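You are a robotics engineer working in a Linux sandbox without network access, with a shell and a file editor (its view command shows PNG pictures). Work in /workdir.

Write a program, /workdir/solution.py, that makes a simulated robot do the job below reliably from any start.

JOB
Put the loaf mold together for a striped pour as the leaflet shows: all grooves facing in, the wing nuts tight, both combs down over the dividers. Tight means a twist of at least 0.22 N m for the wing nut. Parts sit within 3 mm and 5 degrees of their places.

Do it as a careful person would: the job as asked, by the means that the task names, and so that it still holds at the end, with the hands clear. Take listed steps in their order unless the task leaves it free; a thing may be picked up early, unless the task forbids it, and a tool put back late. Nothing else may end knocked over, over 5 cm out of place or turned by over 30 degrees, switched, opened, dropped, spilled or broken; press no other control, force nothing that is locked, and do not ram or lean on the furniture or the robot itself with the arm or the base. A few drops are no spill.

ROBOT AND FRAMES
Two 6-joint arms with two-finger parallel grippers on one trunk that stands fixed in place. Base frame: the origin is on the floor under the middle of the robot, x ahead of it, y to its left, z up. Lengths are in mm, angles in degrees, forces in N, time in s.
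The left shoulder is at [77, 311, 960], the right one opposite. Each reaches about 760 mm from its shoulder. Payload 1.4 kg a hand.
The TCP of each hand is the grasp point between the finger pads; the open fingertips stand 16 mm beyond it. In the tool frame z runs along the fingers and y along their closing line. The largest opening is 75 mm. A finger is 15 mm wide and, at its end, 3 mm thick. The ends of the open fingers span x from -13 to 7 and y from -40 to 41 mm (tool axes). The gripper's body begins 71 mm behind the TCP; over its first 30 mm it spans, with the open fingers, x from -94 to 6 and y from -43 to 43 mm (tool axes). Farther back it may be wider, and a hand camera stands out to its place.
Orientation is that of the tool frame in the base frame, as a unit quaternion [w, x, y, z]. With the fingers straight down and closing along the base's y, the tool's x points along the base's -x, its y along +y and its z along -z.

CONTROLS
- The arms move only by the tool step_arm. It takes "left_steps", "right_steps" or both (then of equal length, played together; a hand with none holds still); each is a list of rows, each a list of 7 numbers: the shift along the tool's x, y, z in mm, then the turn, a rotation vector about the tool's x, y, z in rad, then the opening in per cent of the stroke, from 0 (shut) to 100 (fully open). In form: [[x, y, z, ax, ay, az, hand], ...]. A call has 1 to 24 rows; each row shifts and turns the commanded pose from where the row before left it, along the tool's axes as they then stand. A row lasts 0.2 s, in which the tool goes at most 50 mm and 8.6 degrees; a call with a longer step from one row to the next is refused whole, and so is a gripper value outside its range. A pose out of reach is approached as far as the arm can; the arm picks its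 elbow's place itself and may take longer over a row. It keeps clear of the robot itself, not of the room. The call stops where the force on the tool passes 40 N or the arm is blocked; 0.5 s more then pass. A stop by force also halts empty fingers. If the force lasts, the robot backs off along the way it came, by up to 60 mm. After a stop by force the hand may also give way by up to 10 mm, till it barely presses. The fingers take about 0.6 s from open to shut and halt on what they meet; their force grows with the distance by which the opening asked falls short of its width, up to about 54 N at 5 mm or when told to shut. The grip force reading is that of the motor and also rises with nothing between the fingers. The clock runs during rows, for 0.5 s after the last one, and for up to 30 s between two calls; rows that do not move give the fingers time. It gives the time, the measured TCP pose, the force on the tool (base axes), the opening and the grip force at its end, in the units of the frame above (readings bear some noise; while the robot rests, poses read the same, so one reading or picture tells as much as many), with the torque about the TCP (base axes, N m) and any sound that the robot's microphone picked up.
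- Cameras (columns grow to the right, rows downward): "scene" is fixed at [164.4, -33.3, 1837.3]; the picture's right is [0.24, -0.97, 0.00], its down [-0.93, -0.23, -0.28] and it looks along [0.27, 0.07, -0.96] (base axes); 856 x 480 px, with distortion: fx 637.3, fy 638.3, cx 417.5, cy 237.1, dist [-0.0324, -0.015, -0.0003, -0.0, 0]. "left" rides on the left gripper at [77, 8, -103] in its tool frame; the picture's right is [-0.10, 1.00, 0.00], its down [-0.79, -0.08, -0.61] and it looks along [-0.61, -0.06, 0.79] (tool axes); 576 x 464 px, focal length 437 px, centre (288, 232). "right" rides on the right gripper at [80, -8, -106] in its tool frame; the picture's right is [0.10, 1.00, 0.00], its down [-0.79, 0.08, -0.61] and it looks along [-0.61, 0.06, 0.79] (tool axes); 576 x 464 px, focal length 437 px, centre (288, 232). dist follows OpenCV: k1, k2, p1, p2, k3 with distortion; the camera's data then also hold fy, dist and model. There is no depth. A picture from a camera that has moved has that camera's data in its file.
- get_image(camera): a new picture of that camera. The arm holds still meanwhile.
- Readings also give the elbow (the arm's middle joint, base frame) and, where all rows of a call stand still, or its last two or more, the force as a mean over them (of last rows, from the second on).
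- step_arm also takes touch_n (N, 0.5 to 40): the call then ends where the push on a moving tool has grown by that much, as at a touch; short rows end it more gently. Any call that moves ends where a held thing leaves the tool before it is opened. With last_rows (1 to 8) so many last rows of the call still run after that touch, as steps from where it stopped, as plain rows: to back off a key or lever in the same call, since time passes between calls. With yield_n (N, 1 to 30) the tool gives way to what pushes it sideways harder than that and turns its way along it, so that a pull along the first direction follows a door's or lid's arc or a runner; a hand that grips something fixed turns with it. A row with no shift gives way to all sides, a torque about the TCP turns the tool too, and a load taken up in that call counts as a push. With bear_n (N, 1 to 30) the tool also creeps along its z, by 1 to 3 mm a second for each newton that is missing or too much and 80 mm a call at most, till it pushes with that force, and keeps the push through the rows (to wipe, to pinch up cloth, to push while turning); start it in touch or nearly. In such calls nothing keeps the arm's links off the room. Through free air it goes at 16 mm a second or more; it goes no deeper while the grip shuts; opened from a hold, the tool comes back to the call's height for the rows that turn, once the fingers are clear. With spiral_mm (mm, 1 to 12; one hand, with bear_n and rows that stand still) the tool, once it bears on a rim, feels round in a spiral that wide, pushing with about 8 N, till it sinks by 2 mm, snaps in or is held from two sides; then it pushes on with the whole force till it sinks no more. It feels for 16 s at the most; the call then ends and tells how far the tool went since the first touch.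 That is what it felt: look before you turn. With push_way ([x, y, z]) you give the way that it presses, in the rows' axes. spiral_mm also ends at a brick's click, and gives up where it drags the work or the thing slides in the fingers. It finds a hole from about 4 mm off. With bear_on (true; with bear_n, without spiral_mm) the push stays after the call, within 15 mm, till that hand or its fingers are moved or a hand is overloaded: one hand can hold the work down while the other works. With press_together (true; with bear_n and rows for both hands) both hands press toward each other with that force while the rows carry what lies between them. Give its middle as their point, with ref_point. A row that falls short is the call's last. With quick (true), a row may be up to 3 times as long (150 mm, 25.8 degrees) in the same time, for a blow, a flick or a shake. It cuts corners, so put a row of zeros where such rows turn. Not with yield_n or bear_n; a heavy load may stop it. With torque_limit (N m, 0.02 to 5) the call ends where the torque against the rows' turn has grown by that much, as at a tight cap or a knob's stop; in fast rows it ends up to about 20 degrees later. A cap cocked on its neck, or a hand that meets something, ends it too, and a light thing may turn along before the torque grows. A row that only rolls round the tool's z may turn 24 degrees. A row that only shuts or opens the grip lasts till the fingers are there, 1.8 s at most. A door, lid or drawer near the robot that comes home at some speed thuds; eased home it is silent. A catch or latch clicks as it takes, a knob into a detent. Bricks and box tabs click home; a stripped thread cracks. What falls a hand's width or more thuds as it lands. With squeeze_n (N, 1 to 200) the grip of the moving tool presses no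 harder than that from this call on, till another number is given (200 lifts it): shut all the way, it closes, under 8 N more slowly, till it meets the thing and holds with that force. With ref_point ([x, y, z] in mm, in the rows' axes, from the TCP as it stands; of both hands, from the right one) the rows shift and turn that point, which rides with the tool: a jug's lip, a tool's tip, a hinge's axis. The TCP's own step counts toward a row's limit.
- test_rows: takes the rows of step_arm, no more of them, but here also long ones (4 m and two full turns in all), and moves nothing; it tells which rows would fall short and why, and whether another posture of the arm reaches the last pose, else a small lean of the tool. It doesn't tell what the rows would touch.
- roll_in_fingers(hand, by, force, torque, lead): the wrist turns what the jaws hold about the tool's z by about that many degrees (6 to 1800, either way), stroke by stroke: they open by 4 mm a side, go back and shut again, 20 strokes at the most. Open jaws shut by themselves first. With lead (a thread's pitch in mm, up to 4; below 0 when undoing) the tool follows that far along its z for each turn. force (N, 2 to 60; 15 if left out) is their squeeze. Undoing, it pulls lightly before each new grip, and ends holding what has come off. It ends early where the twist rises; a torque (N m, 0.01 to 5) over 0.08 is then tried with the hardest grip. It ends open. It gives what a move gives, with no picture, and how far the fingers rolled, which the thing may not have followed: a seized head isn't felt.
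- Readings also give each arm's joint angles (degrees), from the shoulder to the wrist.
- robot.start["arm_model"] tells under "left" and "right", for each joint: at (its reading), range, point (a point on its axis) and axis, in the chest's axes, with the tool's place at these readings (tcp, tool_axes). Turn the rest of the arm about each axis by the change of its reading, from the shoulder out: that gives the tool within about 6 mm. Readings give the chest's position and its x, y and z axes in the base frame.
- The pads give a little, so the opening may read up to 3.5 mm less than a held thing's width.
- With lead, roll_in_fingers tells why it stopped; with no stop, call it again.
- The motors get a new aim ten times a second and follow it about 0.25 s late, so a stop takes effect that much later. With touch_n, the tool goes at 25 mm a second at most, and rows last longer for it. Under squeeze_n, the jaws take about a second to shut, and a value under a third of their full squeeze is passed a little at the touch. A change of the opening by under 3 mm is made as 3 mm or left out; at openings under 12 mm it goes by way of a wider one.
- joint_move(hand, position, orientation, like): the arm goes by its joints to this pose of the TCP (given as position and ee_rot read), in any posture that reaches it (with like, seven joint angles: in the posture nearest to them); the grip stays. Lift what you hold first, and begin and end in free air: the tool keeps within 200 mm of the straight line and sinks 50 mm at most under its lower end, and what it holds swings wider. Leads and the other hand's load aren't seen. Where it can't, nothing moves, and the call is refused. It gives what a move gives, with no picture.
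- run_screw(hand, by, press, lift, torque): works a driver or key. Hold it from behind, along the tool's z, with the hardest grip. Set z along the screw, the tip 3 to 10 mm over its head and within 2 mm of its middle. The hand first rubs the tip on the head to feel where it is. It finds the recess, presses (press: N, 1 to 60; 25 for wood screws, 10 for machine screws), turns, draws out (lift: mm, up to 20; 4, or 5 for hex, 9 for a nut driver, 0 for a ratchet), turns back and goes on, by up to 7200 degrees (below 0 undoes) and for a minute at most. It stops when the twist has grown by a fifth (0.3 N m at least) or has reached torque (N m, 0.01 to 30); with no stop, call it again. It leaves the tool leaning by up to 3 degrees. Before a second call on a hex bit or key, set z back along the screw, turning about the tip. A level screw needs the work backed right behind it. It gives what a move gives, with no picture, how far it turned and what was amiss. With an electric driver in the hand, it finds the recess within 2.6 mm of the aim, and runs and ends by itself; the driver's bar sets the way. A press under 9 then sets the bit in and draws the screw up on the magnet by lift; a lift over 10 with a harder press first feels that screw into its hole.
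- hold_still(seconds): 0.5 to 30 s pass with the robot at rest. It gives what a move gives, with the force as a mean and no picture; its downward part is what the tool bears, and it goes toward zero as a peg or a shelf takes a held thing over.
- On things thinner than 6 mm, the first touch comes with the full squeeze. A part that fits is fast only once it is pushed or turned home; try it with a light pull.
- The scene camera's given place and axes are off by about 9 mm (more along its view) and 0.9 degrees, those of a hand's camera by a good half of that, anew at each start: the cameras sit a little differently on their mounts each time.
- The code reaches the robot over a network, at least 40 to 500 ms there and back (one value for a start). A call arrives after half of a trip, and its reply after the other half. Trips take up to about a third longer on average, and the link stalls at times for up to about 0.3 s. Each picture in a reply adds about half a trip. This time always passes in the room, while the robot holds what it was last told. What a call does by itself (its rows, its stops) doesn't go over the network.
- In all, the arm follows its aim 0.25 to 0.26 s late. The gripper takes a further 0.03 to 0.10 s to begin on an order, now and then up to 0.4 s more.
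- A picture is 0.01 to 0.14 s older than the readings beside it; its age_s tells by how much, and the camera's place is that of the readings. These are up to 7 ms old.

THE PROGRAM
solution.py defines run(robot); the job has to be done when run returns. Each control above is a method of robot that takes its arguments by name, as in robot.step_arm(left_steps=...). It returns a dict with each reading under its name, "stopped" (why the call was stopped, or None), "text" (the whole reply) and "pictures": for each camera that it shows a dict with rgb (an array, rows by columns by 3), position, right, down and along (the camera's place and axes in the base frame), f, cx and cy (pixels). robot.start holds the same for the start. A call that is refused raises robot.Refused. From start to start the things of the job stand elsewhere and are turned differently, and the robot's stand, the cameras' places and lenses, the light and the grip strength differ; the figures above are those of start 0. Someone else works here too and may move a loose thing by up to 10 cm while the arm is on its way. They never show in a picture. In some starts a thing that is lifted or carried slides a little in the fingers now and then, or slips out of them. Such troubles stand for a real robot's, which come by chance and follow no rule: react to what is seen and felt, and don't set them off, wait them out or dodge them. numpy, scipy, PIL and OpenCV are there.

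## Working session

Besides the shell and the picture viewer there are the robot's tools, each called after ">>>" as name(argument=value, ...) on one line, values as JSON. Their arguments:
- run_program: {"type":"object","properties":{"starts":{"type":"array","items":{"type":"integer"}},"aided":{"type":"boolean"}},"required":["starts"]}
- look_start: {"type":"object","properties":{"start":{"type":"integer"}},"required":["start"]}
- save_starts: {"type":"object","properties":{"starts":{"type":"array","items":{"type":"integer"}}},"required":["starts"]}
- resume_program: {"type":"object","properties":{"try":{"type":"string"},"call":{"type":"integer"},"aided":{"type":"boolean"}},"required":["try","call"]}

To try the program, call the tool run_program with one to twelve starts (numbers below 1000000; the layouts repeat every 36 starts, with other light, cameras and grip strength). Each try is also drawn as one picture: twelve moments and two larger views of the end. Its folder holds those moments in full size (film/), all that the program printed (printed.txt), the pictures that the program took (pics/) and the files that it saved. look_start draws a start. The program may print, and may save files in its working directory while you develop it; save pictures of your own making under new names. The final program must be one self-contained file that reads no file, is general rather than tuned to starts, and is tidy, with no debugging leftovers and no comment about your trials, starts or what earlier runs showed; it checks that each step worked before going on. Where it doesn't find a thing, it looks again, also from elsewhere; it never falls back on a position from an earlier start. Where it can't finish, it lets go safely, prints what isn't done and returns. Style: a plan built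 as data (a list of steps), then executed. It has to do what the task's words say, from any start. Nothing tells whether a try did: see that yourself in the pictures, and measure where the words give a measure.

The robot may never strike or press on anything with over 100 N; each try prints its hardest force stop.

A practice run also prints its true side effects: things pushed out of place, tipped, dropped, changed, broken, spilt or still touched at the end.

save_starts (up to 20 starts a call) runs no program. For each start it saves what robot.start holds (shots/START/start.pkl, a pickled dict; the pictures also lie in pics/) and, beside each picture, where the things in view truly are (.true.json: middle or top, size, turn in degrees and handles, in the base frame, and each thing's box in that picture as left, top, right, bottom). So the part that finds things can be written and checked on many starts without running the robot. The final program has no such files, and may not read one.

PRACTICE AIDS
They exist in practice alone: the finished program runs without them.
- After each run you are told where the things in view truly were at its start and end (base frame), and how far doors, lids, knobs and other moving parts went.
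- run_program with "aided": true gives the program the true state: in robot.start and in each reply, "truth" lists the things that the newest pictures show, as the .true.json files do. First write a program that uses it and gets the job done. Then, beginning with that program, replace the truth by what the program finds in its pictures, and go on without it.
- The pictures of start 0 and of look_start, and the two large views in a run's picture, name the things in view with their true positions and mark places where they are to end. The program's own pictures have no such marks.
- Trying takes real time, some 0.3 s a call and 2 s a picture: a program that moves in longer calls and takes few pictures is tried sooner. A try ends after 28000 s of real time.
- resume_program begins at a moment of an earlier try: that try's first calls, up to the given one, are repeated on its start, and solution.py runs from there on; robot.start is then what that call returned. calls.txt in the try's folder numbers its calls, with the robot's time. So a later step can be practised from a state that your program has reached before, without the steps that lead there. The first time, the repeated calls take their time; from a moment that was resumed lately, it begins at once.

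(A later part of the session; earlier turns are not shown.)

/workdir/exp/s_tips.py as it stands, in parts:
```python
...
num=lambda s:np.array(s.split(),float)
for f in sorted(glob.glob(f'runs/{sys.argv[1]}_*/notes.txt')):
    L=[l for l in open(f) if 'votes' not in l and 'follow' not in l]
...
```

```bash
cd /workdir && cat src/e_space.py
```

```text
# ---------------------------------------------------------------- free space

STAND = np.array([[[-75, -415, 808], [166, 415, 896]], [[-70, -45, 896], [15, 45, 1400]], [[-110, -150, 1330], [90, 150, 1600]]], float)
LEAFLET_WIDE, LEAFLET_HIGH, LEAFLET_LEAN = 420, 297, 27
NO_BOXES = np.zeros((0, 15))
NEXT, AFTER = [1, 2, 0], [2, 0, 1]


def placed(boxes, T):
    """Boxes as rows of centre, half size and axes."""
    return np.hstack([apply(T, boxes.mean(1)), (boxes[:, 1] - boxes[:, 0]) / 2, np.tile(T[:3, :3].ravel(), (len(boxes), 1))])


def grown(rows, margin):
    return rows + np.repeat([0, margin, 0], [3, 3, 9])


def tops(rows):
    return rows[:, 2] + (np.abs(rows[:, 12:]) * rows[:, 3:6]).sum(1)


def separation(A, B, enough=40.0):
    """The least distance between two sets of boxes, up to `enough`; below 0 they overlap."""
    Rb = B[:, 6:].reshape(-1, 3, 3)
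    outside = np.maximum(np.abs((A[None, :, :3] - B[:, None, :3]) @ Rb) - B[:, None, 3:6], 0)
    j, i = np.nonzero(np.sqrt((outside ** 2).sum(-1)) - np.sqrt((A[:, 3:6] ** 2).sum(1)) < enough)
    if not len(i):
        return enough
    Ra, a, b = A[i, 6:].reshape(-1, 3, 3), A[i, 3:6, None], B[j, None, 3:6]
    R = Ra.transpose(0, 2, 1) @ Rb[j]
    t = Ra.transpose(0, 2, 1) @ (B[j, :3] - A[i, :3])[..., None]
    Q = np.abs(R)
    faces_a = np.abs(t[..., 0]) - a[..., 0] - (Q * b).sum(2)
    faces_b = np.abs((t * R).sum(1)) - b[:, 0] - (Q * a).sum(1)
    crossed = (np.abs(t[:, AFTER] * R[:, NEXT] - t[:, NEXT] * R[:, AFTER]) - a[:, NEXT] * Q[:, AFTER] - a[:, AFTER] * Q[:, NEXT]
               - b[..., NEXT] * Q[..., AFTER] - b[..., AFTER] * Q[..., NEXT] - 0.01) / np.sqrt(np.maximum(1 - R ** 2, 1e-6))
    return min(enough, float(np.maximum(np.maximum(faces_a, faces_b).max(1), crossed.max((1, 2))).min()))


class Table:
    """The table top, found by where the wood begins. Walls stand behind it and to its right, clear of the robot."""

    SIZE, CELL, LOW, STEP = np.array([700, 1260]), 5, np.array([100, -820]), 12

    def __init__(self):
        x, y = np.meshgrid(np.arange(self.LOW[0], 850, self.CELL), np.arange(self.LOW[1], 600, self.CELL), indexing='ij')
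        self.points = np.stack([x, y, np.full(x.shape, TABLE)], -1)
        self.wood, self.weight, self.near, self.right = np.zeros(x.shape), np.ones(x.shape), None, None

    def add(self, view, weight):
        uv, shown = view.project(self.points), view.shows(self.points)
        weight = lookup(np.float32(weight * np.ones(view.size[::-1])), uv) * shown
        self.wood += weight * (lookup(view.share['wood'] + view.share['blue'], uv) - 0.5)
        self.weight += weight
        mean, step = self.wood / self.weight, np.repeat([-1, 1], self.STEP)
        along_x, along_y = (np.correlate(profile, step)[:count] for profile, count in ((mean[:, 70:].sum(1), 45), (mean[40:].sum(0), 56)))
        self.near, self.right = self.LOW + self.CELL * (np.array([along_x.argmax(), along_y.argmax()]) + self.STEP - 0.5)

    def leaflet(self):
        """A box round the leaflet, which leans back from a straight line at which the wood ends. No box while no such line shows."""
        mean, yaws = np.float32(self.wood / self.weight), range(-24, 25, 2)
        offsets = np.moveaxis(np.mgrid[-45:46, -45:46], 0, -1) * self.CELL
        kernels = [-np.sign(p[..., 0]) * (np.abs(p) < [20, LEAFLET_WIDE / 2]).all(-1) for p in (offsets @ turn(Z, yaw)[:2, :2] for yaw in yaws)]
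        contrast = np.array([cv2.filter2D(mean, -1, 2 * kernel / np.abs(kernel).sum(), borderType=cv2.BORDER_CONSTANT) for kernel in kernels])
        k, i, j = np.unravel_index(contrast.argmax(), contrast.shape)
        if contrast[k, i, j] < 0.65:
            return NO_BOXES
        T, steps = frame(turn(Z, yaws[k]), self.points[i, j]), np.arange(LEAFLET_WIDE / 2 - 10, LEAFLET_WIDE, self.CELL)
        bare = [lookup(mean, (apply(T, 12 * X + side * np.outer(steps, Y))[:, :2] - self.LOW)[:, ::-1] / self.CELL) > 0.1 for side in BOTH]
        right, left = (np.append(steps[wood], LEAFLET_WIDE)[0] + 10 for wood in bare)
        return placed(np.array([[[-12, -right, -10], [120, left, LEAFLET_HIGH + 8]]]), T @ frame(turn(Y, LEAFLET_LEAN)))

    def inset(self, points):
        """How far points lie inside the table's edges."""
        p = np.asarray(points)[..., :2] - [self.near, self.right]
        return np.minimum(p, self.SIZE - p).min(-1)

    def boxes(self):
        far, left = np.array([self.near, self.right]) + self.SIZE
        return placed(np.array([[[self.near - 30, self.right, TABLE - 60], [far, left + 30, TABLE]],
                                [[-FAR, self.right - 300, 0], [far, self.right + 5, 2000]],
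                                [[far, self.right, 0], [far + 300, left, 2000]],
                                [[0, left + 130, 0], [far, left + 400, 2000]]]), np.eye(4))


def links(hand, q):
    """Boxes round the shoulder, upper arm, forearm and wrist."""
    _, points, axes = chain(hand, q)
    rows = []
    for a, b, half in ((points[0] - 60 * Z, points[0] + Z, 42), (points[1], points[2], 42), (points[2], points[3], 46), (points[3], points[4], 50)):
        way = unit(b - a)
        R = np.column_stack([np.cross(axes[1], way), axes[1], way])
        rows.append(np.concatenate([(a + b) / 2, [half, half, np.linalg.norm(b - a) / 2 + 35], R.ravel()]))
    return np.array(rows)


class Space:
    """What one arm has to keep clear of."""

    def __init__(self, arm, obstacles):
        self.arm, self.obstacles = arm, obstacles

    def room(self, q, gap, load=None, enough=40.0):
        """Clearance of the whole arm at these joint readings; `load` is a carried (shape, pose in the hand)."""
        T = self.arm.tool.place(q)
        own = links(self.arm.hand, q)
        hand = placed(self.arm.hull(gap), T)
        if load is not None:
            hand = np.vstack([hand, placed(load[0].hull, T @ load[1])])
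        return min(separation(np.vstack([hand, own[2:]]), self.obstacles, enough), separation(hand, own[:2], enough) + 10)

    def grazing(self):
        """The same space for fingertips that are meant to come down to the table or a board."""
        rows = self.obstacles.copy()
        rows[tops(rows) < TABLE + BOARD_THICK + 3, 2] -= 4
        return Space(self.arm, rows)

    def fits(self, T, gap, margin):
        q = self.arm.tool.solve(T)
        return slack(q) > 3 and self.room(q, gap, None, margin + 1) > margin

    def route(self, start, goal, gap, load, table, margin):
        """Joint waypoints from start to goal, or None. Close to either end, less clearance is asked for.

        If a table is given, the hand stays over it."""
        tool = self.arm.tool
        ends = [(tool.place(q), self.room(q, gap, load)) for q in (start, goal)]
        inset = table and min([75] + [table.inset(end[:3, 3]) for end, _ in ends]) - 15

        def passable(a, b):
            n = int(np.abs(b - a) @ [0.5, 0.5, 0.4, 0.25, 0.2, 0.15]) + 2
            for s in np.random.default_rng(0).permutation(np.linspace(0, 1, n)):
                q = a + s * (b - a)
                T = tool.place(q)
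                need = min([margin] + [room - 2 + 0.12 * np.dot(apart(T, end), [1, 1]) for end, room in ends])
                if (table and table.inset(T[:3, 3]) < inset) or self.room(q, gap, load, need + 1) < need:
                    return False
            return True

        nodes = [start, goal]
        for q, (T, _) in zip((start, goal), ends):
            inward = unit((shoulder(self.arm.hand) - T[:3, 3]) * [1, 1, 0])
            for up, back in ((35, 0), (70, 0), (110, 0), (160, 0), (40, 40), (80, 60), (140, 70), (200, 90), (60, -60), (170, -70), (240, -60)):
                nodes.append(tool.solve(shifted(T, up * Z + back * inward)))
        rng = np.random.default_rng(0)
        for extra in (0, 25, 60):
            nodes = [q for q in nodes[2:] + [(start + goal) / 2 + rng.normal([0, -10, -5, 0, 0, 0], [25, 15, 20, 20, 20, 40]) for _ in range(extra)]
                     if slack(q) > 2 and self.room(q, gap, load) > min(margin, ends[0][1] + 5, ends[1][1] + 5)]
            nodes = [start, goal] + nodes
            path = shortest(nodes, passable)
            if path:
                return path
        return None


def shortest(nodes, passable):
    """The shortest chain from the first node to the second; links are tested only when they come up."""
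    Q = np.array(nodes) * [1, 1, 1, 0.5, 0.5, 0.25]
    cost = np.linalg.norm(Q[:, None] - Q[None], axis=-1) + 8
    good = set()
    for _ in range(150):
        distance, before = dijkstra(cost, indices=0, return_predecessors=True)
        if not np.isfinite(distance[1]):
            return None
        order = [1]
        while order[0]:
            order.insert(0, before[order[0]])
        for i, j in zip(order, order[1:]):
            if (i, j) not in good and not passable(nodes[i], nodes[j]):
                cost[i, j] = cost[j, i] = 0
                break
            good.add((i, j))
        else:
            return [nodes[i] for i in order[1:]]
    return None
```

```bash
cd /workdir && cat src/f_cell.py
```

```text
# ---------------------------------------------------------------- moving and looking

class Trouble(Exception):
    """A step did not go as planned."""


class NoWay(Trouble):
    """No clear route was found."""


def read_frame(reply, hand):
    w, x, y, z = reply[hand + '_ee_rot']
    return frame(Rotation.from_quat([x, y, z, w]).as_matrix(), reply[hand + '_position'])


def read_joints(reply, hand):
    q = inverse(hand, read_frame(reply, hand))
    return np.delete(reply[hand + '_joint angles'], 2) if q is None else q


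def aim_after(stop, aims, measured):
    """The commanded pose once a call has stopped: after a touch it stays on its row's line."""
    row = re.search(r"row (\d+).*row's line", stop)
    if not row:
        return measured
    before, aim = aims[int(row[1]) - 1:int(row[1]) + 1]
    way = (aim - before)[:3, 3] + 1e-6 * Z
    return shifted(aim, way * ((measured - aim)[:3, 3] @ way) / (way @ way))


def scene_view(picture):
    return View(picture, Thing('camera', camera_frame(picture)), colour_cast(picture['rgb']))


class Arm:
    """One arm: where it is, where it was told to be, and what it holds."""

    DEAD_BAND = np.array([0.2, 0.33, 0.22, 0.18, 0.22, 0.2])
    DROOP = np.array([0, 0.7, 0.7, 0.7, 0.7, 0])

    def __init__(self, hand, start, belief):
        self.hand, self.held, self.grip, self.hulls, self.fixes, self.tries = hand, None, None, {}, 0, 0
        self.tool = belief.add(Tool(hand, read_joints(start, hand)), np.diag(Tool.SPREAD ** 2))
        picture = start['pictures'][hand]
        self.camera = belief.add(Thing('camera', inv(read_frame(start, hand)) @ camera_frame(picture), self.tool), spread(6, 0.3))
        self.casts, self.lens = [colour_cast(picture['rgb'])], Lens(picture, None)
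        self.aim, self.opening, self.gap, self.squeeze = read_frame(start, hand), STROKE, start[hand + '_finger_gap'], 0.0

    @property
    def T(self):
        return self.tool.T

    @property
    def q(self):
        return self.tool.q

    @property
    def load(self):
        return None if self.held is None else (self.held.shape, self.held.local)

    @property
    def taken(self):
        """The move that took the held part, with the grip as it has turned out."""
        return Move(0.0, self, self.held, Grip(inv(self.held.local), self.grip.way, self.grip.width), self.held.T)

    def hull(self, gap):
        if round(gap) not in self.hulls:
            self.hulls[round(gap)] = gripper_shape(round(gap), self.camera.local[:3, 3]).hull
        return self.hulls[round(gap)]

    def boxes(self, q=None, gap=None):
        q = self.q if q is None else q
        T = self.tool.place(q)
        rows = [links(self.hand, q), placed(self.hull(gap or self.gap), T)]
        return np.vstack(rows + ([placed(self.held.shape.hull, T @ self.held.local)] if self.held else []))

    def droop(self, q):
        """By how much the joints hang behind their aim under the load in the hand."""
        T, points, axes = chain(self.hand, q)
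        return self.DROOP * self.tool.load * 0.00981 * (np.cross(T[:3, 3] - points, Z) * axes).sum(1)


class Cell:
    """The robot, and what it knows of the table."""

    def __init__(self, robot):
        self.robot, self.belief, self.things = robot, Belief(), []
        self.arms = {hand: Arm(hand, robot.start, self.belief) for hand in SIDE}
        self.reply, self.view, self.table, self.rng = robot.start, None, Table(), np.random.default_rng(0)
        self.fixtures, self.clues, self.leaflet, self.unseen, self.unknown = [], [], NO_BOXES, NO_BOXES, NO_BOXES
        self.site, self.watched, self.surveyed = None, False, False
        self.table.add(scene_view(robot.start['pictures']['scene']), 1.0)

    def other(self, arm):
        return self.arms[OTHER[arm.hand]]

    def all(self, kind):
        return [thing for thing in self.things if thing.kind == kind]

    @property
    def base(self):
        return self.all('base')[0]

    def seated(self, kind):
        return [thing for thing in self.all(kind) if thing.seat]

    def loose(self, kind):
        return [thing for thing in self.all(kind) if not thing.parent]

    def occupant(self, seat):
        return next((thing for thing in self.things if thing.seat is seat), None)

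    def floor(self, xy):
        """The height of the table, a board, the base or a fitted wall under these places."""
        z = np.full(len(xy), TABLE + BOARD_THICK / 2 * (len(self.all('board')) < 2))
        for slab in self.all('board') + self.all('base') + self.seated('wall'):
            x, y, height = slab.shape.hull[0, 1]
            z[(np.abs((xy - slab.T[:2, 3]) @ slab.T[:2, :2]) < [x, y]).all(1)] = TABLE + height + BASE_THICK * bool(slab.seat)
        return z

    def add(self, thing, S):
        self.things.append(thing)
        return self.belief.add(thing, S)

    def forget(self, thing):
        self.things.remove(thing)
        self.belief.remove(thing)

    def obstacles(self, without=()):
        rows = [placed(STAND, np.eye(4)), self.table.boxes(), self.leaflet, self.unseen, *self.fixtures]
        rows += [placed(t.shape.hull, t.T) for t in self.things if t not in without and not t.held]
        return np.vstack(rows)

    def swept(self):
        """The room that the base needs on its way to its site."""
        way = [] if self.site is None else stations(self.base.T, self.site, 30.0)
        return [placed(self.base.shape.hull + [[-8, -8, 0], [8, 8, 0]], T) for T in way]

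    def space(self, arm, without=(), alone=False):
        """Free space for an arm; `alone` assumes that the other one has made way."""
        rows = self.obstacles(without)
        if not alone:
            rows = np.vstack([rows, grown(self.other(arm).boxes(), 8)])
        return Space(arm, rows)

    def send(self, orders, **options):
        """Play lists of (commanded frame, opening in mm), one per arm. Gives the reason for a stop, or None."""
        count = max(len(rows) for rows in orders.values())
        for first in range(0, count, 24):
            steps, aims = {}, {arm: [arm.aim] for arm in orders}
            for arm, rows in orders.items():
                steps[arm.hand + '_steps'] = []
                for k in range(first, min(first + 24, count)):
                    T, opening = rows[min(k, len(rows) - 1)]
                    steps[arm.hand + '_steps'].append([*map(float, twist(inv(arm.aim) @ T)), float(np.clip(opening / STROKE * 100, 0, 100))])
                    arm.aim, arm.opening = T, opening
                    aims[arm].append(T)
            self.reply = self.robot.step_arm(**steps, **options)
            for arm in self.arms.values():
                self.belief.follow(arm.tool, read_joints(self.reply, arm.hand))
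                arm.gap, arm.squeeze = self.reply[arm.hand + '_finger_gap'], self.reply[arm.hand + '_grasp_force']
            if self.reply['stopped']:
                for arm in orders:
                    arm.aim = aim_after(self.reply['stopped'], aims[arm], read_frame(self.reply, arm.hand))
                return self.reply['stopped']
        return None

    def rows_through(self, arm, waypoints, speed, opening=None):
        """Rows along joint waypoints, leading each joint by its dead band and its droop. Also gives the last lead."""
        opening = arm.opening if opening is None else opening
        aim = inverse(arm.hand, arm.aim)
        lead = np.clip(aim - arm.q - arm.droop(arm.q), -arm.DEAD_BAND, arm.DEAD_BAND)
        rows, here = [], arm.q
        for q in waypoints:
            share = np.minimum(np.abs(q - here) / 0.12, 1)
            lead = lead + share * (np.sign(q - here) * arm.DEAD_BAND - lead)
            goal = q + lead + arm.droop(q)
            rows += [(T, opening) for T in joint_line(arm.hand, aim, goal, speed)]
            aim, here = goal, q
        return rows, lead

    def go(self, plans, speed=35.0, opening=None, free=True, **options):
        """Move arms through their joint waypoints. In `free` air, whatever they miss by corrects later aims."""
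        made = {arm: self.rows_through(arm, waypoints, speed, opening) for arm, waypoints in plans.items()}
        stopped = self.send({arm: rows for arm, (rows, _) in made.items()}, **options)
        for arm, (_, lead) in made.items():
            if free and not stopped:
                arm.aim = between(arm.aim, forward(arm.hand, arm.q + lead + arm.droop(arm.q)), 0.6)
        return stopped

    def line(self, arm, T, step=12.0):
        """Joint waypoints on the straight way to a true pose."""
        mm, degrees = apart(arm.T, T)
        n = max(1, math.ceil(max(mm / step, degrees / 6)))
        waypoints = [arm.tool.solve(between(arm.T, T, (k + 1) / n)) for k in range(n)]
        if min(slack(q) for q in waypoints) < 0:
            raise Trouble('a straight move leads out of reach')
        return waypoints

    def slide(self, arm, T, step=12.0, opening=None, free=True, **options):
        return self.go({arm: self.line(arm, T, step)}, 35.0, opening, free, **options)

    def travel(self, arm, goal, opening=None, without=()):
        """Go round everything to these joint readings."""
        gap = arm.gap if opening is None else max(arm.gap, opening)
        space, table = self.space(arm, without), self.table if arm.held else None
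        route = next(filter(None, (space.route(arm.q, goal, gap, arm.load, *terms) for terms in ((table, 25), (table, 16), (None, 11)))), None)
        if route is None:
            raise NoWay(f'no way for the {arm.hand} arm')
        stopped = self.go({arm: route}, 35.0, opening)
        if stopped:
            raise Trouble(f'the {arm.hand} arm stopped: {stopped}')

    def fingers(self, arm, opening, **options):
        return self.send({arm: [(arm.aim, opening)] * 4}, **options)

    def solids(self, but=None):
        solids = [(gripper_shape(arm.gap, None), arm.T) for arm in self.arms.values()]
        return solids + [(t.shape, t.T) for t in self.things if t is not but]

    def picture(self, arm):
        picture = self.robot.get_image(camera=arm.hand)['pictures'][arm.hand]
        if len(arm.casts) < 9:
            arm.casts.append(colour_cast(picture['rgb']))
        return View(picture, arm.camera, np.median(arm.casts, 0))

    def check_mount(self, arm, view):
        """The fingers in the picture tell where the camera truly sits."""
        fingers = Thing('fingers', np.eye(4), arm.tool)
        fingers.shape = gripper_shape(arm.gap)
        found, take = self.belief.measure(view, fingers, [], Trace(view, fingers.shape, fingers.T, []))
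        if found.support > 0.6:
            take()

    def regard(self, view):
        """Fit everything known that the view shows, the plainest first. Gives each thing's match."""
        solids = self.solids()
        traces = {t: Trace(view, t.shape, t.T, [s for s in solids if s[0] is not t.shape or np.abs(s[1] - t.T).max() > 0]) for t in self.things}
        shown = [t for t in self.things if traces[t].seen > 8]
        doubts = {t: traces[t].doubt(self.belief.covariance(t, view.camera)) for t in shown}
        matches = {}
        for thing in sorted(shown, key=lambda t: (doubts[t] + 2) / traces[t].seen):
            solids = self.solids(thing)
            trace = Trace(view, thing.shape, thing.T, solids)
            if trace.seen < 8 + 2 * min(10, trace.doubt(self.belief.covariance(thing, view.camera)) if trace.count else 0):
                continue
            found, take = self.belief.measure(view, thing, solids, trace)
            found.good = found.support > 0.55 and found.surprise < 40
            if found.good:
                take()
                thing.misses = 0
            elif found.seen > 25 and found.support < 0.4:
                thing.misses += 1
            matches[thing] = found
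        self.keep_on_studs()
        return matches

    def keep_on_studs(self):
        """The studs run through the holes in the fitted walls."""
        for wall in self.seated('wall'):
            for point in np.array([[x, 0, z] for x in (-STUD_X, STUD_X) for z in (0, WALL_HIGH)]):
                self.belief.confine(wall, point, apply(wall.nominal, point), HOLE_RADIUS - STUD_RADIUS)


def joint_line(hand, a, b, speed):
    """Tool frames between two sets of joint angles, spaced to suit a row."""
    n = 1
    while True:
        frames = [forward(hand, a + (b - a) * k / n) for k in range(n + 1)]
        worst = max(max(mm / speed, degrees / 8) for mm, degrees in map(apart, frames, frames[1:]))
        if worst <= 1:
            return frames[1:]
        n = max(n + 1, int(n * min(worst, 4)))
```

```bash
cd /workdir && sed -n 1,330p src/h_hands.py
```

```text
# ---------------------------------------------------------------- handling

SQUEEZE = {'nut': 18, 'wings': 30, 'base': 20}
CLIP = np.array([[-13, -7, 0], [13, 7, 18]])


def flipped(kind, axis):
    return turned_about(np.eye(4), turn(axis, 180), SHAPES[kind].middle)


# The ways in which a part can fill the same box and yet differ.
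FLIPS = {kind: [np.eye(4)] + [flipped(kind, axis) for axis in {'wall': (Z, X, Y), 'plate': (Z,), 'comb': (X,)}.get(kind, ())] for kind in SHAPES}


def holds(gap, width):
    return gap > 6 if width == ASKEW_SPAN else abs(gap - width + 0.5) < min(4.0, 0.75 * width)


class Lost(Trouble):
    """A thing is not where it was believed to be."""

    def __init__(self, thing):
        super().__init__(f'lost sight of a {thing.kind}')
        self.thing = thing


class Hands(Cell):
    """Reaching, watching, taking and putting down."""

    def mark_clips(self):
        """The clips that hold plates and dividers upright stay behind when these are taken."""
        for thing in self.loose('plate') + self.loose('divider'):
            bounds = thing.shape.bounds
            if thing.T[2, 2] > 0.98 and thing.T[2, 3] < TABLE + 16 and not thing.drawn:
                clips = placed(np.array([CLIP + bounds * Y + 0.7 * end * X for end in bounds[:, 0]]), thing.T)
                if all(np.linalg.norm(clips[:, :3].mean(0) - other[:, :3].mean(0)) > 8 for other in self.fixtures):
                    self.fixtures.append(clips)

    def rise(self, arm, height, step=12.0, up=Z):
        """Go straight up by this much, or as far as the arm can."""
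        lift = next(h for h in [*np.arange(height, 0, -10), 0] if not h or slack(arm.tool.solve(shifted(arm.T, h * up))) > 2)
        if lift:
            self.slide(arm, shifted(arm.T, lift * up), step)

    def park(self, arm):
        self.travel(arm, arm.tool.solve(frame(TOOL_DOWN, [270, -340 * SIDE[arm.hand], 1030])))

    def reach(self, arm, T, opening=None, onward=(), without=()):
        """Travel to a true pose. The other arm makes way if it is near that pose or those that follow."""
        goals = [arm.tool.solve(pose) for pose in (T, *onward)]
        if min(map(slack, goals)) < 0:
            raise Trouble('a place is out of reach')
        other = self.other(arm)
        if not other.held and min(separation(arm.boxes(q, opening), other.boxes()) for q in goals) < 42:
            self.park(other)
        try:
            self.travel(arm, goals[0], opening, without)
        except NoWay:
            if other.held:
                raise
            self.park(other)
            self.travel(arm, goals[0], opening, without)

    def expect(self, arm, *things, also=()):
        """Look, and follow these things if they have shifted a little. Gives those that were seen, of the others `also`."""
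        view = self.view = self.picture(arm)
        matches = self.regard(view)
        borne_out = [part.parent for part, match in matches.items() if part.seat and part.kind != 'nut' and match.good and match.support > 0.75]
        for thing in things:
            for mm, degrees in ((3, 3), (3, 15) if thing.held and thing.kind == 'nut' else (9, 10)):
                if thing in matches and not matches[thing].good and thing not in borne_out:
                    matches[thing] = self.follow(view, thing, thing.play(mm, degrees))
        return [thing for thing in (*things, *also) if thing in matches and matches[thing].good]

    def follow(self, view, thing, S):
        """Fit a thing that may have moved by S; the belief changes only if it fits well."""
        before, solids = self.belief.P.copy(), self.solids(thing)
        self.belief.loosen(thing, S)
        found, take = self.belief.measure(view, thing, solids, Trace(view, thing.shape, thing.T, solids))
        found.good = found.support > 0.65 and found.surprise < 25 and found.seen > (15 if thing.kind == 'nut' else 35)
        note('   follow', thing.kind, round(found.support, 2), found.good and dT(thing.T, found.T))
        if found.good:
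            take()
            thing.misses = 0
        else:
            self.belief.P = before
        return found

    def count_sighting(self, view, thing):
        """A view from a new place also votes on whether a loose part's ends are there, and on which way its grooves
        and notches face. True if the part turns out to face another way than was believed."""
        thing.sightings, thing.misses = thing.sightings + 1, 0
        flips, solids, eye = FLIPS[thing.kind], self.solids(thing), view.T[:3, 3]
        traces = [Trace(view, thing.shape, thing.T @ flip, solids, 3.0) for flip in flips]
        if thing.parent or not all(trace.count for trace in traces) or any(np.linalg.norm(eye - other) < 20 for other in thing.eyes):
            return False
        thing.eyes.append(eye)
        for trace in traces:
            trace.probe(4)
        scores = [trace.weight * (trace.support() - 0.5) for trace in traces]
        reach = thing.shape.bounds[1, 0] - (5 if thing.kind == 'nut' else 1.5)
        thing.ends = thing.ends + [scores[0] @ (side * traces[0].points[:, 0] > reach) for side in BOTH]
        telling = [np.max([cdist(trace.uv, other.uv).min(1) for other in traces], 0) > 2.5 for trace in traces]
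        thing.votes = thing.votes + np.array([score @ mask for score, mask in zip(scores, telling)])
        best = int(thing.votes.argmax())
        note('   votes', thing.kind, thing.votes - thing.votes[0], thing.ends)
        self.belief.reframe(thing, flips[best])
        thing.votes, thing.ends = thing.votes[best ^ np.arange(len(flips))], thing.ends[::int(round(flips[best][0, 0]))]
        return best > 0

    def viewpoints(self, arm, point, count, keep_clear=(), distance=(150, 330), rise=(15, 75)):
        """Joint readings at which the arm's camera looks at a point."""
        space = Space(arm, np.vstack([self.space(arm).obstacles, *keep_clear]))
        home, mount, found = heading(shoulder(arm.hand) - point), inv(arm.camera.local), []
        for _ in range(count * 60):
            up = math.radians(self.rng.uniform(*rise))
            way = level(home + self.rng.normal(0, 60)) * math.cos(up) + Z * math.sin(up)
            R = axes_zy(-way, X) @ turn(Z, self.rng.uniform(0, 360)) @ turn(X, -self.rng.uniform(3, 14))
            q = arm.tool.solve(frame(R, point + way * self.rng.uniform(*distance)) @ mount)
            if slack(q) > 5 and space.room(q, STROKE, None, 26) > 25:
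                found.append(q)
                if len(found) == count:
                    break
        if space.room(arm.q, STROKE, None, 26) > 20:
            found.append(arm.q)
        return found

    def watch(self, arm, things, points, keep_clear=()):
        """Bring a free hand's camera to where it best tells how these things stand at these points."""
        others = [(gripper_shape(self.other(arm).gap), self.other(arm).T)]
        fingers, prior = gripper_shape(STROKE), np.linalg.inv(spread(2, 2))

        def doubt(q):
            T = arm.tool.place(q)
            arm.lens.camera, total = Thing('camera', T @ arm.camera.local), 0.0
            for thing in things:
                solids = others + [(fingers, T)] + [(t.shape, t.T) for t in self.things if t is not thing and t.parent]
                trace = Trace(arm.lens, thing.shape, thing.T, solids, 10.0)
                H = prior.copy()
                if trace.count:
                    weight = trace.weight / (1 + 0.16 * np.bincount(trace.edge, trace.weight))[trace.edge]
                    H += (trace.J.T * weight) @ trace.J
                for p in apply(inv(thing.T), points):
                    A = adjoint(frame(None, -p))[:3]
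                    total += np.trace(A @ np.linalg.solve(H, A.T))
            return total * (0.7 if q is arm.q else 1 + np.abs(q - arm.q).sum() / 1500)

        choice = [q for distance in ((150, 320), (320, 480)) for q in self.viewpoints(arm, np.mean(points, 0), 18, keep_clear, distance)]
        for q in sorted(choice, key=doubt)[:6]:
            try:
                if q is not arm.q:
                    self.travel(arm, q, STROKE)
                return True
            except NoWay:
                continue
        return False

    def shut(self, arm, kind):
        if kind == 'nut':
            self.send({arm: [(arm.aim, 0.0)] * 8}, squeeze_n=6)
        self.send({arm: [(arm.aim, 0.0)] * 6}, squeeze_n=SQUEEZE.get(kind, 200))

    def attach(self, arm, thing, grip):
        """The pads have centred the part between them and, unless they hold a nut's wings, squared it."""
        local = inv(arm.T) @ thing.T
        if grip.width not in (WING_SPAN, ASKEW_SPAN):
            across = local[:3, np.abs(grip.local[:3, 1]).argmax()]
            local = turned_about(local, onto(across * np.sign(across[1]), Y), NUT_PAD)
        local = shifted(local, -apply(local, apply(grip.local, NUT_PAD))[1] * Y)
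        self.belief.put(thing, local, arm.tool, spread(0.1, 0.1))
        self.belief.loosen(thing, thing.play(1.5, 15 if grip.width == ASKEW_SPAN else 4 if thing.kind == 'nut' else 2))
        arm.held, arm.grip, arm.tries, thing.seat = thing, grip, 0, None
        arm.tool.load = KILOGRAMS[thing.kind]

    def detach(self, arm, T, parent, S):
        thing, arm.held, arm.tool.load = arm.held, None, 0.0
        self.belief.put(thing, T if parent is None else inv(parent.T) @ T, parent, S)

    def check_grip(self, arm):
        if not holds(arm.gap, arm.grip.width) or arm.squeeze < 3:
            thing = arm.held
            self.detach(arm, thing.T, None, spread(20, 30))
            raise Lost(thing)

    def ground(self, thing):
        """A nut is too small for a picture to tell its distance; the floor under it does."""
        if thing.kind == 'nut' and not thing.parent:
            self.belief.ground(thing, self.floor(thing.middle[None, :2])[0])

    def recognise(self, arm, thing):
        """The first close look at a part that is about to be taken. True if it shows the part."""
        if not self.expect(arm, thing):
            return False
        if self.count_sighting(self.view, thing):
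            raise Trouble(f'a {thing.kind} faces the other way')
        self.ground(thing)
        return True

    def come_in(self, arm, thing, grip):
        """Bring the open fingers to a part, looking on the way."""
        note('TAKE', thing.kind, arm.hand, thing.middle, 'lean', round(math.degrees(math.acos(-grip.at(thing.T)[2, 2]))), grip.way, grip.width)
        start = next((back for back in (75, 55) if self.space(arm, alone=True).fits(grip.at(thing.T, back), grip.opening, 15)), LIFT)
        self.reach(arm, grip.at(thing.T, start), grip.opening, [grip.at(thing.T)])
        if thing.held:
            self.check_grip(self.other(arm))
        nut, seen = thing.kind == 'nut', self.recognise(arm, thing)
        stops = [25 if nut else LIFT, 18 if grip.opening < grip.width + 8 else 8, 8, 8, -2.5 if grip.width == WING_SPAN and not upright(thing.T) else 0]
        for back in stops:
            if apart(arm.T, grip.at(thing.T, back))[0] < (1.5 if nut else 3):
                continue
            if thing.misses or (not seen and back < 25):
                self.slide(arm, grip.at(thing.T, start))
                raise Lost(thing)
            if back > 0 and leeway(self.space(arm, [thing], alone=True).grazing(), grip, thing.T) < -2.5:
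                raise Trouble(f'a {thing.kind} turns out to need another grip')
            if self.slide(arm, grip.at(thing.T, back), 6.0, free=back > 0, touch_n=7) and apart(arm.T, grip.at(thing.T, max(back, 0)))[0] > 3:
                note('   blocked', back, dT(grip.at(thing.T), arm.T), feel(self, arm))
                self.slide(arm, grip.at(thing.T, start))
                raise Trouble(f'the hand is blocked at a {thing.kind}')
            if back > 0 and seen:
                self.expect(arm, thing)
            elif back > 0:
                seen = self.recognise(arm, thing)
        note('   at grip', dT(grip.at(thing.T), arm.T))

    def grasp(self, arm, thing, grip):
        thing.failures += 1
        self.come_in(arm, thing, grip)
        self.shut(arm, thing.kind)
        note('   shut', feel(self, arm))
        if not holds(arm.gap, grip.width):
            self.fingers(arm, grip.opening)
            self.belief.loosen(thing, thing.play(3, 10))
            self.slide(arm, shifted(arm.T, -LIFT * thing.T[:3, :3] @ grip.way))
            raise Trouble(f'missed the grip on a {thing.kind}')
        self.attach(arm, thing, grip)
        thing.failures -= 1

    def take(self, move):
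        arm, thing = move.arm, move.thing
        height, up = (45, -thing.T[:3, :3] @ move.grip.way) if thing.kind == 'nut' else (55, Z)
        self.grasp(arm, thing, move.grip)
        self.rise(arm, height, 8.0, up)
        note('   lifted', feel(self, arm))
        self.check_grip(arm)
        self.expect(arm, thing)
        note('   in hand', dT(inv(move.grip.local), thing.local))

    def carry(self, arm, T, onward=()):
        """Bring the held part to T and see how it now sits in the hand."""
        thing = arm.held
        try:
            self.reach(arm, T @ inv(thing.local), None, [pose @ inv(thing.local) for pose in onward])
        finally:
            self.check_grip(arm)
        self.belief.loosen(thing, thing.play(0.7, 1))
        self.expect(arm, thing)

    def lower(self, arm, T, step=8.0, **options):
        """Move the held part straight to T. A watching hand that turns out to be in the way leaves."""
        stopped = self.slide(arm, T @ inv(arm.held.local), step, **options)
        self.check_grip(arm)
        if 'meet the other arm' in self.reply['text'] and not self.other(arm).held:
            self.watched = False
            self.park(self.other(arm))
        return stopped

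    def let_go(self, arm, T, parent, S):
        self.detach(arm, T, parent, S)
        self.go({arm: [arm.q]}, free=False)
        self.fingers(arm, arm.grip.opening, squeeze_n=200)
        self.rise(arm, 55)

    def put_down(self, move):
        arm, thing = move.arm, move.thing
        note('PUT', thing.kind, move.rest[:3, 3])
        self.carry(arm, shifted(move.pose, LIFT * Z), [move.pose])
        self.lower(arm, shifted(move.pose, 5 * Z))
        self.slide(arm, shifted(move.pose, -(0.7 if thing.kind == 'nut' else 2.0) * Z) @ inv(thing.local), 2.0, free=False)
        note('   down', dT(move.pose, thing.T), feel(self, arm))
        self.leave(arm, move.rest, move.pose)

    def leave(self, arm, rest, pose):
        """Let go of a part that was to come down at `pose`, and see that it has come to rest."""
        thing = arm.held
        self.let_go(arm, shifted(rest, (thing.T - pose)[:3, 3] * [1, 1, 0]), None, spread(0.5, 0.5))
        self.belief.loosen(thing, thing.play(3, 10) if thing.kind == 'nut' else thing.play(1.5, 2))
        if not self.expect(arm, thing):
            raise Lost(thing)
        self.ground(thing)

    def shift(self, move):
        """Take a part and set it down where that was planned, if the hold turns out to suit."""
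        self.take(move)
        onward = Planner(self, move.thing).set_down(move.arm.taken, move.rest)
        return self.put_down(onward) if onward else self.set_aside(move.arm)

    def set_aside(self, arm):
        """Put down what the arm holds at a free place."""
        move = Planner(self, arm.held).anywhere(arm.taken) or Planner(self, arm.held, 0.6).anywhere(arm.taken)
        if move is None:
            raise Trouble(f'no place to put a {arm.held.kind} down')
        self.put_down(move)

    def empty_hands(self, but=None):
        for arm in self.arms.values():
            if arm.held and arm.held.kind != but:
                self.set_aside(arm)

    def draw(self, move):
        """Slide a standing part along without lifting it out of its clips."""
        arm, thing = move.arm, move.thing
        note('DRAW', thing.kind, thing.middle, move.rest[:3, 3])
        stroke, thing.drawn = (move.rest - thing.T)[:3, 3], True
        self.grasp(arm, thing, move.grip)
        start = thing.T
        self.lower(arm, shifted(start, stroke + 1.5 * Z), 6.0, free=False)
        self.lower(arm, shifted(start, stroke - 2 * Z), 2.0, free=False)
        self.leave(arm, move.rest, move.pose)

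    def hand_over(self, move):
        """Hold the part out, have the other hand take it by its top, and draw back."""
        taker, giver, thing = move.arm, self.other(move.arm), move.thing
        note('HAND OVER', thing.kind, move.pose[:3, 3])
        self.carry(giver, move.pose)
        self.grasp(taker, thing, move.grip)
        giver.held, giver.tool.load = None, 0.0
        self.go({arm: [arm.q] for arm in (giver, taker)}, free=False)
```

```bash
cd /workdir && for r in 036 037 038 039 040 041 042 043; do for d in runs/${r}_*; do [ -f $d/printed.txt ] && grep -H "TROUBLE" $d/printed.txt | sed 's/runs\///; s/\/printed.txt//' | cut -c1-150; done; done | grep -i "left the\|slip\|leaves\|lost\|fell\|gone" | awk '{$2="";print}' | cut -c1-140 | sort | uniq -c | sort -rn | head -50; grep -l "dropped base" runs/*/printed.txt
```

```text
(no output)
```

```bash
cd /workdir && cat tools/m; ls runs | tail -40 | tr '\n' ' '; ls runs/041_start256 | head; for f in runs/04[0-3]_*/notes.txt; do grep -H "TROUBLE" $f; done 2>/dev/null | sed 's/runs\///; s/\/notes.txt//' | cut -c1-120 | head -70; grep -l "dropped base" runs/*/notes.txt
```

```text
#!/bin/bash
/workdir/tools/n $1 $2 $3 400 | grep -v "votes" | sed 's/aim-read\[[^]]*\] //; s/M\[[^]]*\] //; s/  */ /g' | cut -c1-${4:-120}
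041_start227 041_start228 041_start230 041_start232 041_start234 041_start237 041_start244 041_start247 041_start253 041_start256 042_start127 042_start135 042_start181 042_start227 042_start230 042_start232 042_start234 042_start253 043_start127 043_start132 043_start135 043_start181 043_start222 043_start227 043_start230 043_start232 043_start234 043_start253 044_start289 044_start292 044_start295 044_start299 044_start303 044_start305 044_start307 044_start309 044_start313 044_start315 044_start318 044_start321 calls.txt
ckpt
dbg
film
film.png
looks.txt
notes.txt
pics
printed.txt
replies.txt
041_start222:[234] TROUBLE the hand is blocked at a nut
041_start222:[958] TROUBLE lost sight of a nut
041_start227:[169] TROUBLE lost sight of a nut
041_start227:[213] TROUBLE missed the grip on a nut
041_start227:[228] TROUBLE lost sight of a nut
041_start227:[249] TROUBLE missed the grip on a nut
041_start227:[274] TROUBLE lost sight of a nut
041_start228:[576] TROUBLE lost sight of a nut
041_start228:[743] TROUBLE lost sight of a nut
041_start228:[1078] TROUBLE lost sight of a divider
041_start228:[1278] TROUBLE a divider does not go in
041_start230:[94] TROUBLE lost sight of a nut
041_start230:[111] TROUBLE the hand is blocked at a nut
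041_start230:[232] TROUBLE lost sight of a wall
041_start232:[117] TROUBLE the hand is blocked at a nut
041_start234:[107] TROUBLE the hand is blocked at a nut
041_start234:[122] TROUBLE lost sight of a nut
041_start234:[174] TROUBLE lost sight of a nut
041_start234:[219] TROUBLE the hand is blocked at a nut
041_start234:[993] TROUBLE lost sight of a nut
041_start247:[82] TROUBLE lost sight of a nut
041_start247:[1017] TROUBLE lost sight of a nut
041_start253:[82] TROUBLE lost sight of a nut
041_start253:[183] TROUBLE lost sight of a nut
041_start253:[219] TROUBLE lost sight of a nut
041_start253:[358] TROUBLE lost sight of a nut
041_start253:[381] TROUBLE lost sight of a nut
041_start253:[521] TROUBLE missed the grip on a nut
041_start253:[529] TROUBLE lost sight of a nut
041_start253:[598] TROUBLE lost sight of a nut
041_start253:[621] TROUBLE lost sight of a nut
041_start253:[647] TROUBLE lost sight of a nut
042_start127:[72] TROUBLE missed the grip on a nut
042_start127:[82] TROUBLE lost sight of a nut
042_start127:[177] TROUBLE lost sight of a nut
042_start135:[112] TROUBLE lost sight of a nut
042_start135:[240] TROUBLE lost sight of a nut
042_start181:[95] TROUBLE lost sight of a nut
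042_start181:[142] TROUBLE missed the grip on a nut
042_start181:[150] TROUBLE lost sight of a nut
042_start181:[210] TROUBLE lost sight of a nut
042_start181:[276] TROUBLE missed the grip on a nut
042_start181:[309] TROUBLE lost sight of a nut
042_start181:[325] TROUBLE lost sight of a nut
042_start181:[342] TROUBLE lost sight of a nut
042_start230:[89] TROUBLE missed the grip on a nut
042_start230:[100] TROUBLE lost sight of a nut
042_start230:[121] TROUBLE missed the grip on a nut
042_start230:[129] TROUBLE lost sight of a nut
042_start230:[149] TROUBLE the hand is blocked at a nut
042_start230:[165] TROUBLE missed the grip on a nut
042_start230:[175] TROUBLE lost sight of a nut
042_start234:[128] TROUBLE missed the grip on a nut
042_start234:[141] TROUBLE a straight move leads out of reach
042_start234:[207] TROUBLE missed the grip on a nut
042_start234:[288] TROUBLE missed the grip on a nut
042_start234:[338] TROUBLE missed the grip on a nut
042_start234:[346] TROUBLE lost sight of a nut
042_start253:[93] TROUBLE lost sight of a nut
042_start253:[162] TROUBLE lost sight of a nut
042_start253:[178] TROUBLE lost sight of a nut
042_start253:[217] TROUBLE the hand is blocked at a nut
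042_start253:[272] TROUBLE lost sight of a nut
042_start253:[289] TROUBLE lost sight of a nut
043_start127:[100] TROUBLE lost sight of a nut
043_start127:[223] TROUBLE a nut turns out to need another grip
043_start127:[335] TROUBLE lost sight of a nut
043_start132:[59] TROUBLE lost sight of a nut
043_start132:[242] TROUBLE a nut turns out to need another grip
043_start132:[310] TROUBLE lost sight of a nut
runs/029_start113/notes.txt
runs/032_start123/notes.txt
runs/034_start136/notes.txt
```

```bash
cd /workdir && sed -n 190,345p src/g_plan.py
```

```text
    def ways_to_take(self, choice):
        T = self.resting()
        moves = [Move(grip.cost + self.coming_in(arm, grip, T) + self.whim(), arm, self.thing, grip, T) for arm in self.spaces for grip in choice]
        return sorted((move for move in moves if move.cost < math.inf and self.pinches_alone(move)), key=lambda move: move.cost)

    def pinches_alone(self, take):
        """Nothing but the part would come between the pads."""
        jaw = np.array([[[-4, -take.grip.opening / 2, 0], [6, take.grip.opening / 2, 10]]])
        return separation(placed(jaw, take.grip.at(take.pose)), self.spaces[take.arm].obstacles) > 0

    def into_seat(self, arm, grip, seat, cost=0.0):
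        """The easiest of a seat's poses for this grip; that pose is given in the base's frame."""
        steepness = grip.steepness + self.lenience
        fit = steepness > 0.78 and grip.width == WING_SPAN if self.kind == 'nut' else steepness > 0.65 and grip.on_top
        cost += 4 * (1 - grip.steepness)
        return cheapest(Move(cost + self.strain_at(arm, grip, self.cell.base.T @ pose, seat.entry + 15) + self.whim(), arm, self.thing, grip, pose)
                        for pose in seat.poses if fit)

    def direct(self, seat):
        return cheapest(self.into_seat(take.arm, take.grip, seat, take.cost) for take in self.takes)

    def free_place(self, attitude):
        """A random pose in this attitude on the table or on a board, and a cost for its nearness to things; or None."""
        table, shape, rng = self.cell.table, SHAPES[self.kind], self.cell.rng
        T = frame(turn(Z, rng.uniform(0, 360)) @ attitude, [*rng.uniform([max(table.near, 230), max(table.right, -520)], [600, 560]), 0])
        corners = apply(T, shape.corners)
        inset = table.inset(corners).min()
        if inset < (30 if self.kind == 'nut' else 8):
            return None
        floor = TABLE + BOARD_THICK * any((np.abs(apply(inv(board.T), corners)[:, :2]) < board.shape.bounds[1, :2] - 6).all()
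                                         for board in self.cell.all('board'))
        T[2, 3] = floor - apply(T, shape.lowest(-T[2, :3]))[2]
        room = separation(placed(shape.hull, T), self.obstacles[tops(self.obstacles) > floor + 4])
        return None if room < 14 else (T, 25 / room + max(0, 90 - inset) / 30 + np.linalg.norm(T[:2, 3] - self.cell.base.T[:2, 3]) / 400)

    def set_down(self, take, rest):
        """The cheapest way to leave the part at `rest`. A nut that is let go tipped falls upright."""
        moves, floor = [], apply(rest, self.thing.shape.lowest(-rest[2, :3]))[2]
        for tip in (-28, -18, 0, 18, 28) if self.kind == 'nut' and upright(rest) and not upright(take.pose) else (0,):
            pose = shifted(rest @ frame(turn(X, tip)), HUB_RADIUS * abs(math.sin(math.radians(tip))) * Z)
            tips = apply(take.grip.at(pose), np.vstack([FINGERTIP + s * take.grip.opening / 2 * Y for s in BOTH]))
            drop, steepness = max(0, floor - tips[:, 2].min()), -take.grip.at(pose)[2, 2]
            if steepness + self.lenience > 0.68 and drop < 12:
                pose = shifted(pose, drop * Z)
                cost = take.cost + (tip / 22) ** 2 + 3 * (1 - steepness) + drop + self.strain_at(take.arm, take.grip, pose)
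                moves.append(Move(cost, take.arm, self.thing, take.grip, pose, rest))
        return cheapest(moves)

    def to_table(self, takes, attitude, onward):
        """The best move to a free place at which one of the `onward` moves can take over."""
        moves = []
        for count in range(15000 if takes and onward else 0):
            rest, cost = self.free_place(attitude) or (None, math.inf)
            cost += first_finite(move.cost + strain(self.later[move.arm], rest @ move.grip.local, move.grip.opening, LIFT)
                                 for move in onward if rest is not None)
            move = cost < math.inf and next(filter(None, (self.set_down(take, rest) for take in takes)), None)
            if move:
                move.cost += cost
                moves.append(move)
            if len(moves) * (1 + count / 1500) > 30:
                break
        return cheapest(moves)

    def regrip(self, seat, takes=None):
        """Stand the part where it can be taken to its seat from."""
        onward = [self.into_seat(arm, grip, seat, grip.cost) for arm in self.spaces for grip in grips(self.kind, np.eye(4))[::3]]
        takes = [take for take in takes or self.takes if take.grip.steepness > 0.25]
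        return self.to_table(takes, np.eye(3), sorted(filter(None, onward), key=lambda move: move.cost))

    def stand(self, takes):
        """Stand the part at an open place."""
        onward = [Move(grip.cost, arm, self.thing, grip, None) for arm in self.spaces for grip in grips(self.kind, np.eye(4)) if grip.cost < 0.25]
        return self.to_table([take for take in takes if take.grip.steepness > 0.25], np.eye(3), onward)

    def clear(self):
        """Move the part out of the way, if possible so that it stands ready."""
        return self.stand(self.takes) or self.fetch()

    def rough_takes(self):
        choice = grips(self.kind, self.thing.T, rough=True)
        takes = self.ways_to_take(choice)
        if self.kind == 'nut' and (not takes or takes[0].cost > 8 or self.thing.failures > 1):
            takes += self.ways_to_take([grip.slanted() for grip in choice] + self.askew_grips())
        return sorted(takes, key=lambda move: move.cost)

    def askew_grips(self):
        """Breed grips on a nut, from random ones toward those that leave the most room."""
        rng, T, low, high = self.cell.rng, self.thing.T, np.array([0, -54, -12, 0, 0]), np.array([360, 54, 12, 2.5, 1])
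        rows, ranked = rng.uniform(low, high, (2500, 5)), []
        for size in (0.08, 0.06, 0.04, 0.03, 0.02, 0.01):
            for row in rows:
                grip = askew_grip(-T[2, :3], *row[:4]).slanted(row[4])
                ranked.append((max(leeway(space, grip, T) for space in self.spaces.values()) - grip.cost / 4, row, grip))
            ranked.sort(key=lambda entry: -entry[0])
            best = np.array([row for _, row, _ in ranked[:400]])
            best = best[np.sort(np.unique(best[:, :2] // [15, 10], axis=0, return_index=True)[1])][:15]
            rows = np.clip(np.repeat(best, 25, 0) + rng.normal(0, size, (25 * len(best), 5)) * [120, 100, 60, 6, 3], low, high)
        return [grip for _, _, grip in ranked[:150]]

    def fetch(self):
        """Bring the part, held anyhow, to an open place where it is easy to take."""
        return self.lay(self.rough_takes()[:25], np.eye(3) if upright(self.thing.T) else lying(self.kind, -self.thing.T[2, :3]))

    def lay(self, takes, attitude):
        choice = [grip for grip in grips(self.kind, frame(attitude), self.kind != 'nut') if grip.cost < 1.7 and (self.kind != 'nut' or grip.steepness > 0.5)]
        onward = [Move(grip.cost, arm, self.thing, grip, None) for arm in self.spaces for grip in choice]
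        return self.to_table(takes, attitude, sorted(onward, key=lambda move: move.cost))

    def anywhere(self, take):
        """Leave the held part at a free place, in whatever attitude the hold allows."""
        return (self.kind != 'divider' and self.stand([take]) or self.lay([take], lying(self.kind, -Y))
                or self.lay([take], lying(self.kind, Y)) or self.to_table([take], self.thing.T[:3, :3], [take]))

    def pass_on(self, take, seat):
        """Where in the air, and how, the other hand takes the part by its top from the hand that has it."""
        giver, taker, rng, moves = take.arm, self.cell.other(take.arm), self.cell.rng, []
        hand = np.vstack([placed(giver.hull(take.grip.opening), take.grip.at(np.eye(4), back)) for back in (0, 20)])
        choice = [grip for grip in grips(self.kind, np.eye(4), rough=True) if grip.steepness > 0.8
                  and all(separation(placed(taker.hull(grip.opening), grip.at(np.eye(4), back)), hand) > 7 for back in (0, 25, 50))]
        costs = [grip.cost + getattr(self.into_seat(taker, grip, seat), 'cost', 12) for grip in choice]
        for k in np.argsort(costs)[rng.integers(min(10, len(choice)), size=1200)] if choice else ():
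            a, b = take.grip.local[:3, 2], choice[k].local[:3, 2]
            apart_from = unit(a - b + rng.normal(0, 0.05, 3))
            R = rot(rng.normal(0, [0.3, 0.4, 0.6])) @ axes_zy(SIDE[giver.hand] * Y, -Z) @ axes_zy(apart_from, a + b + rng.normal(0, 0.1, 3)).T
            T = frame(R, rng.uniform([280, -160, TABLE + 100], [520, 160, TABLE + 280]) - R @ self.thing.shape.middle)
            cost = take.cost + costs[k] + (T[2, 3] - TABLE) / 150 + self.coming_in(giver, take.grip, T)
            cost += self.coming_in(taker, choice[k], T) if cost < math.inf else 0
            if cost < math.inf and separation(placed(self.thing.shape.hull, T), self.obstacles) > 30:
                qa, qb = giver.tool.solve(take.grip.at(T)), taker.tool.solve(choice[k].at(T))
                if min(separation(links(giver.hand, qa), taker.boxes(qb)), separation(links(taker.hand, qb), giver.boxes(qa))) > 20:
                    moves.append(Move(cost, taker, self.thing, choice[k], T))
            if len(moves) == 30:
                break
        return cheapest(moves)

    def take_to_pass_on(self, seat):
        """A rough hold from which the part gets to its seat, if need be by way of the other hand."""
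        takes = self.rough_takes()
        direct = [(self.into_seat(take.arm, take.grip, seat, take.cost), take) for take in takes[:40]]
        options = [pair for pair in direct if pair[0]] or [(self.pass_on(take, seat), take) for take in takes[:8] + takes[8:64:7]]
        return min((pair for pair in options if pair[0]), key=lambda pair: pair[0].cost, default=(None, None))[1]

    def draw_back(self, point):
        """Slide the standing part along its length, away from a point, until only one of its clips holds it."""
        T, own = self.thing.T, self.thing.shape.hull + [[0, -4, 6], [0, 4, 0]]
        way = T[:3, 0] * np.sign((T[:3, 3] - point) @ T[:3, 0])
        others = np.vstack([placed(thing.shape.hull, thing.T) for thing in self.cell.things if thing is not self.thing])
        for stroke in (74, 60, 45):
            rest = shifted(T, stroke * way)
            if separation(placed(own, rest), others) > 0:
                move = cheapest(Move(take.cost + self.strain_at(take.arm, take.grip, rest), take.arm, self.thing, take.grip, rest, rest)
                                for take in self.takes)
                if move:
                    return move
        return None
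```

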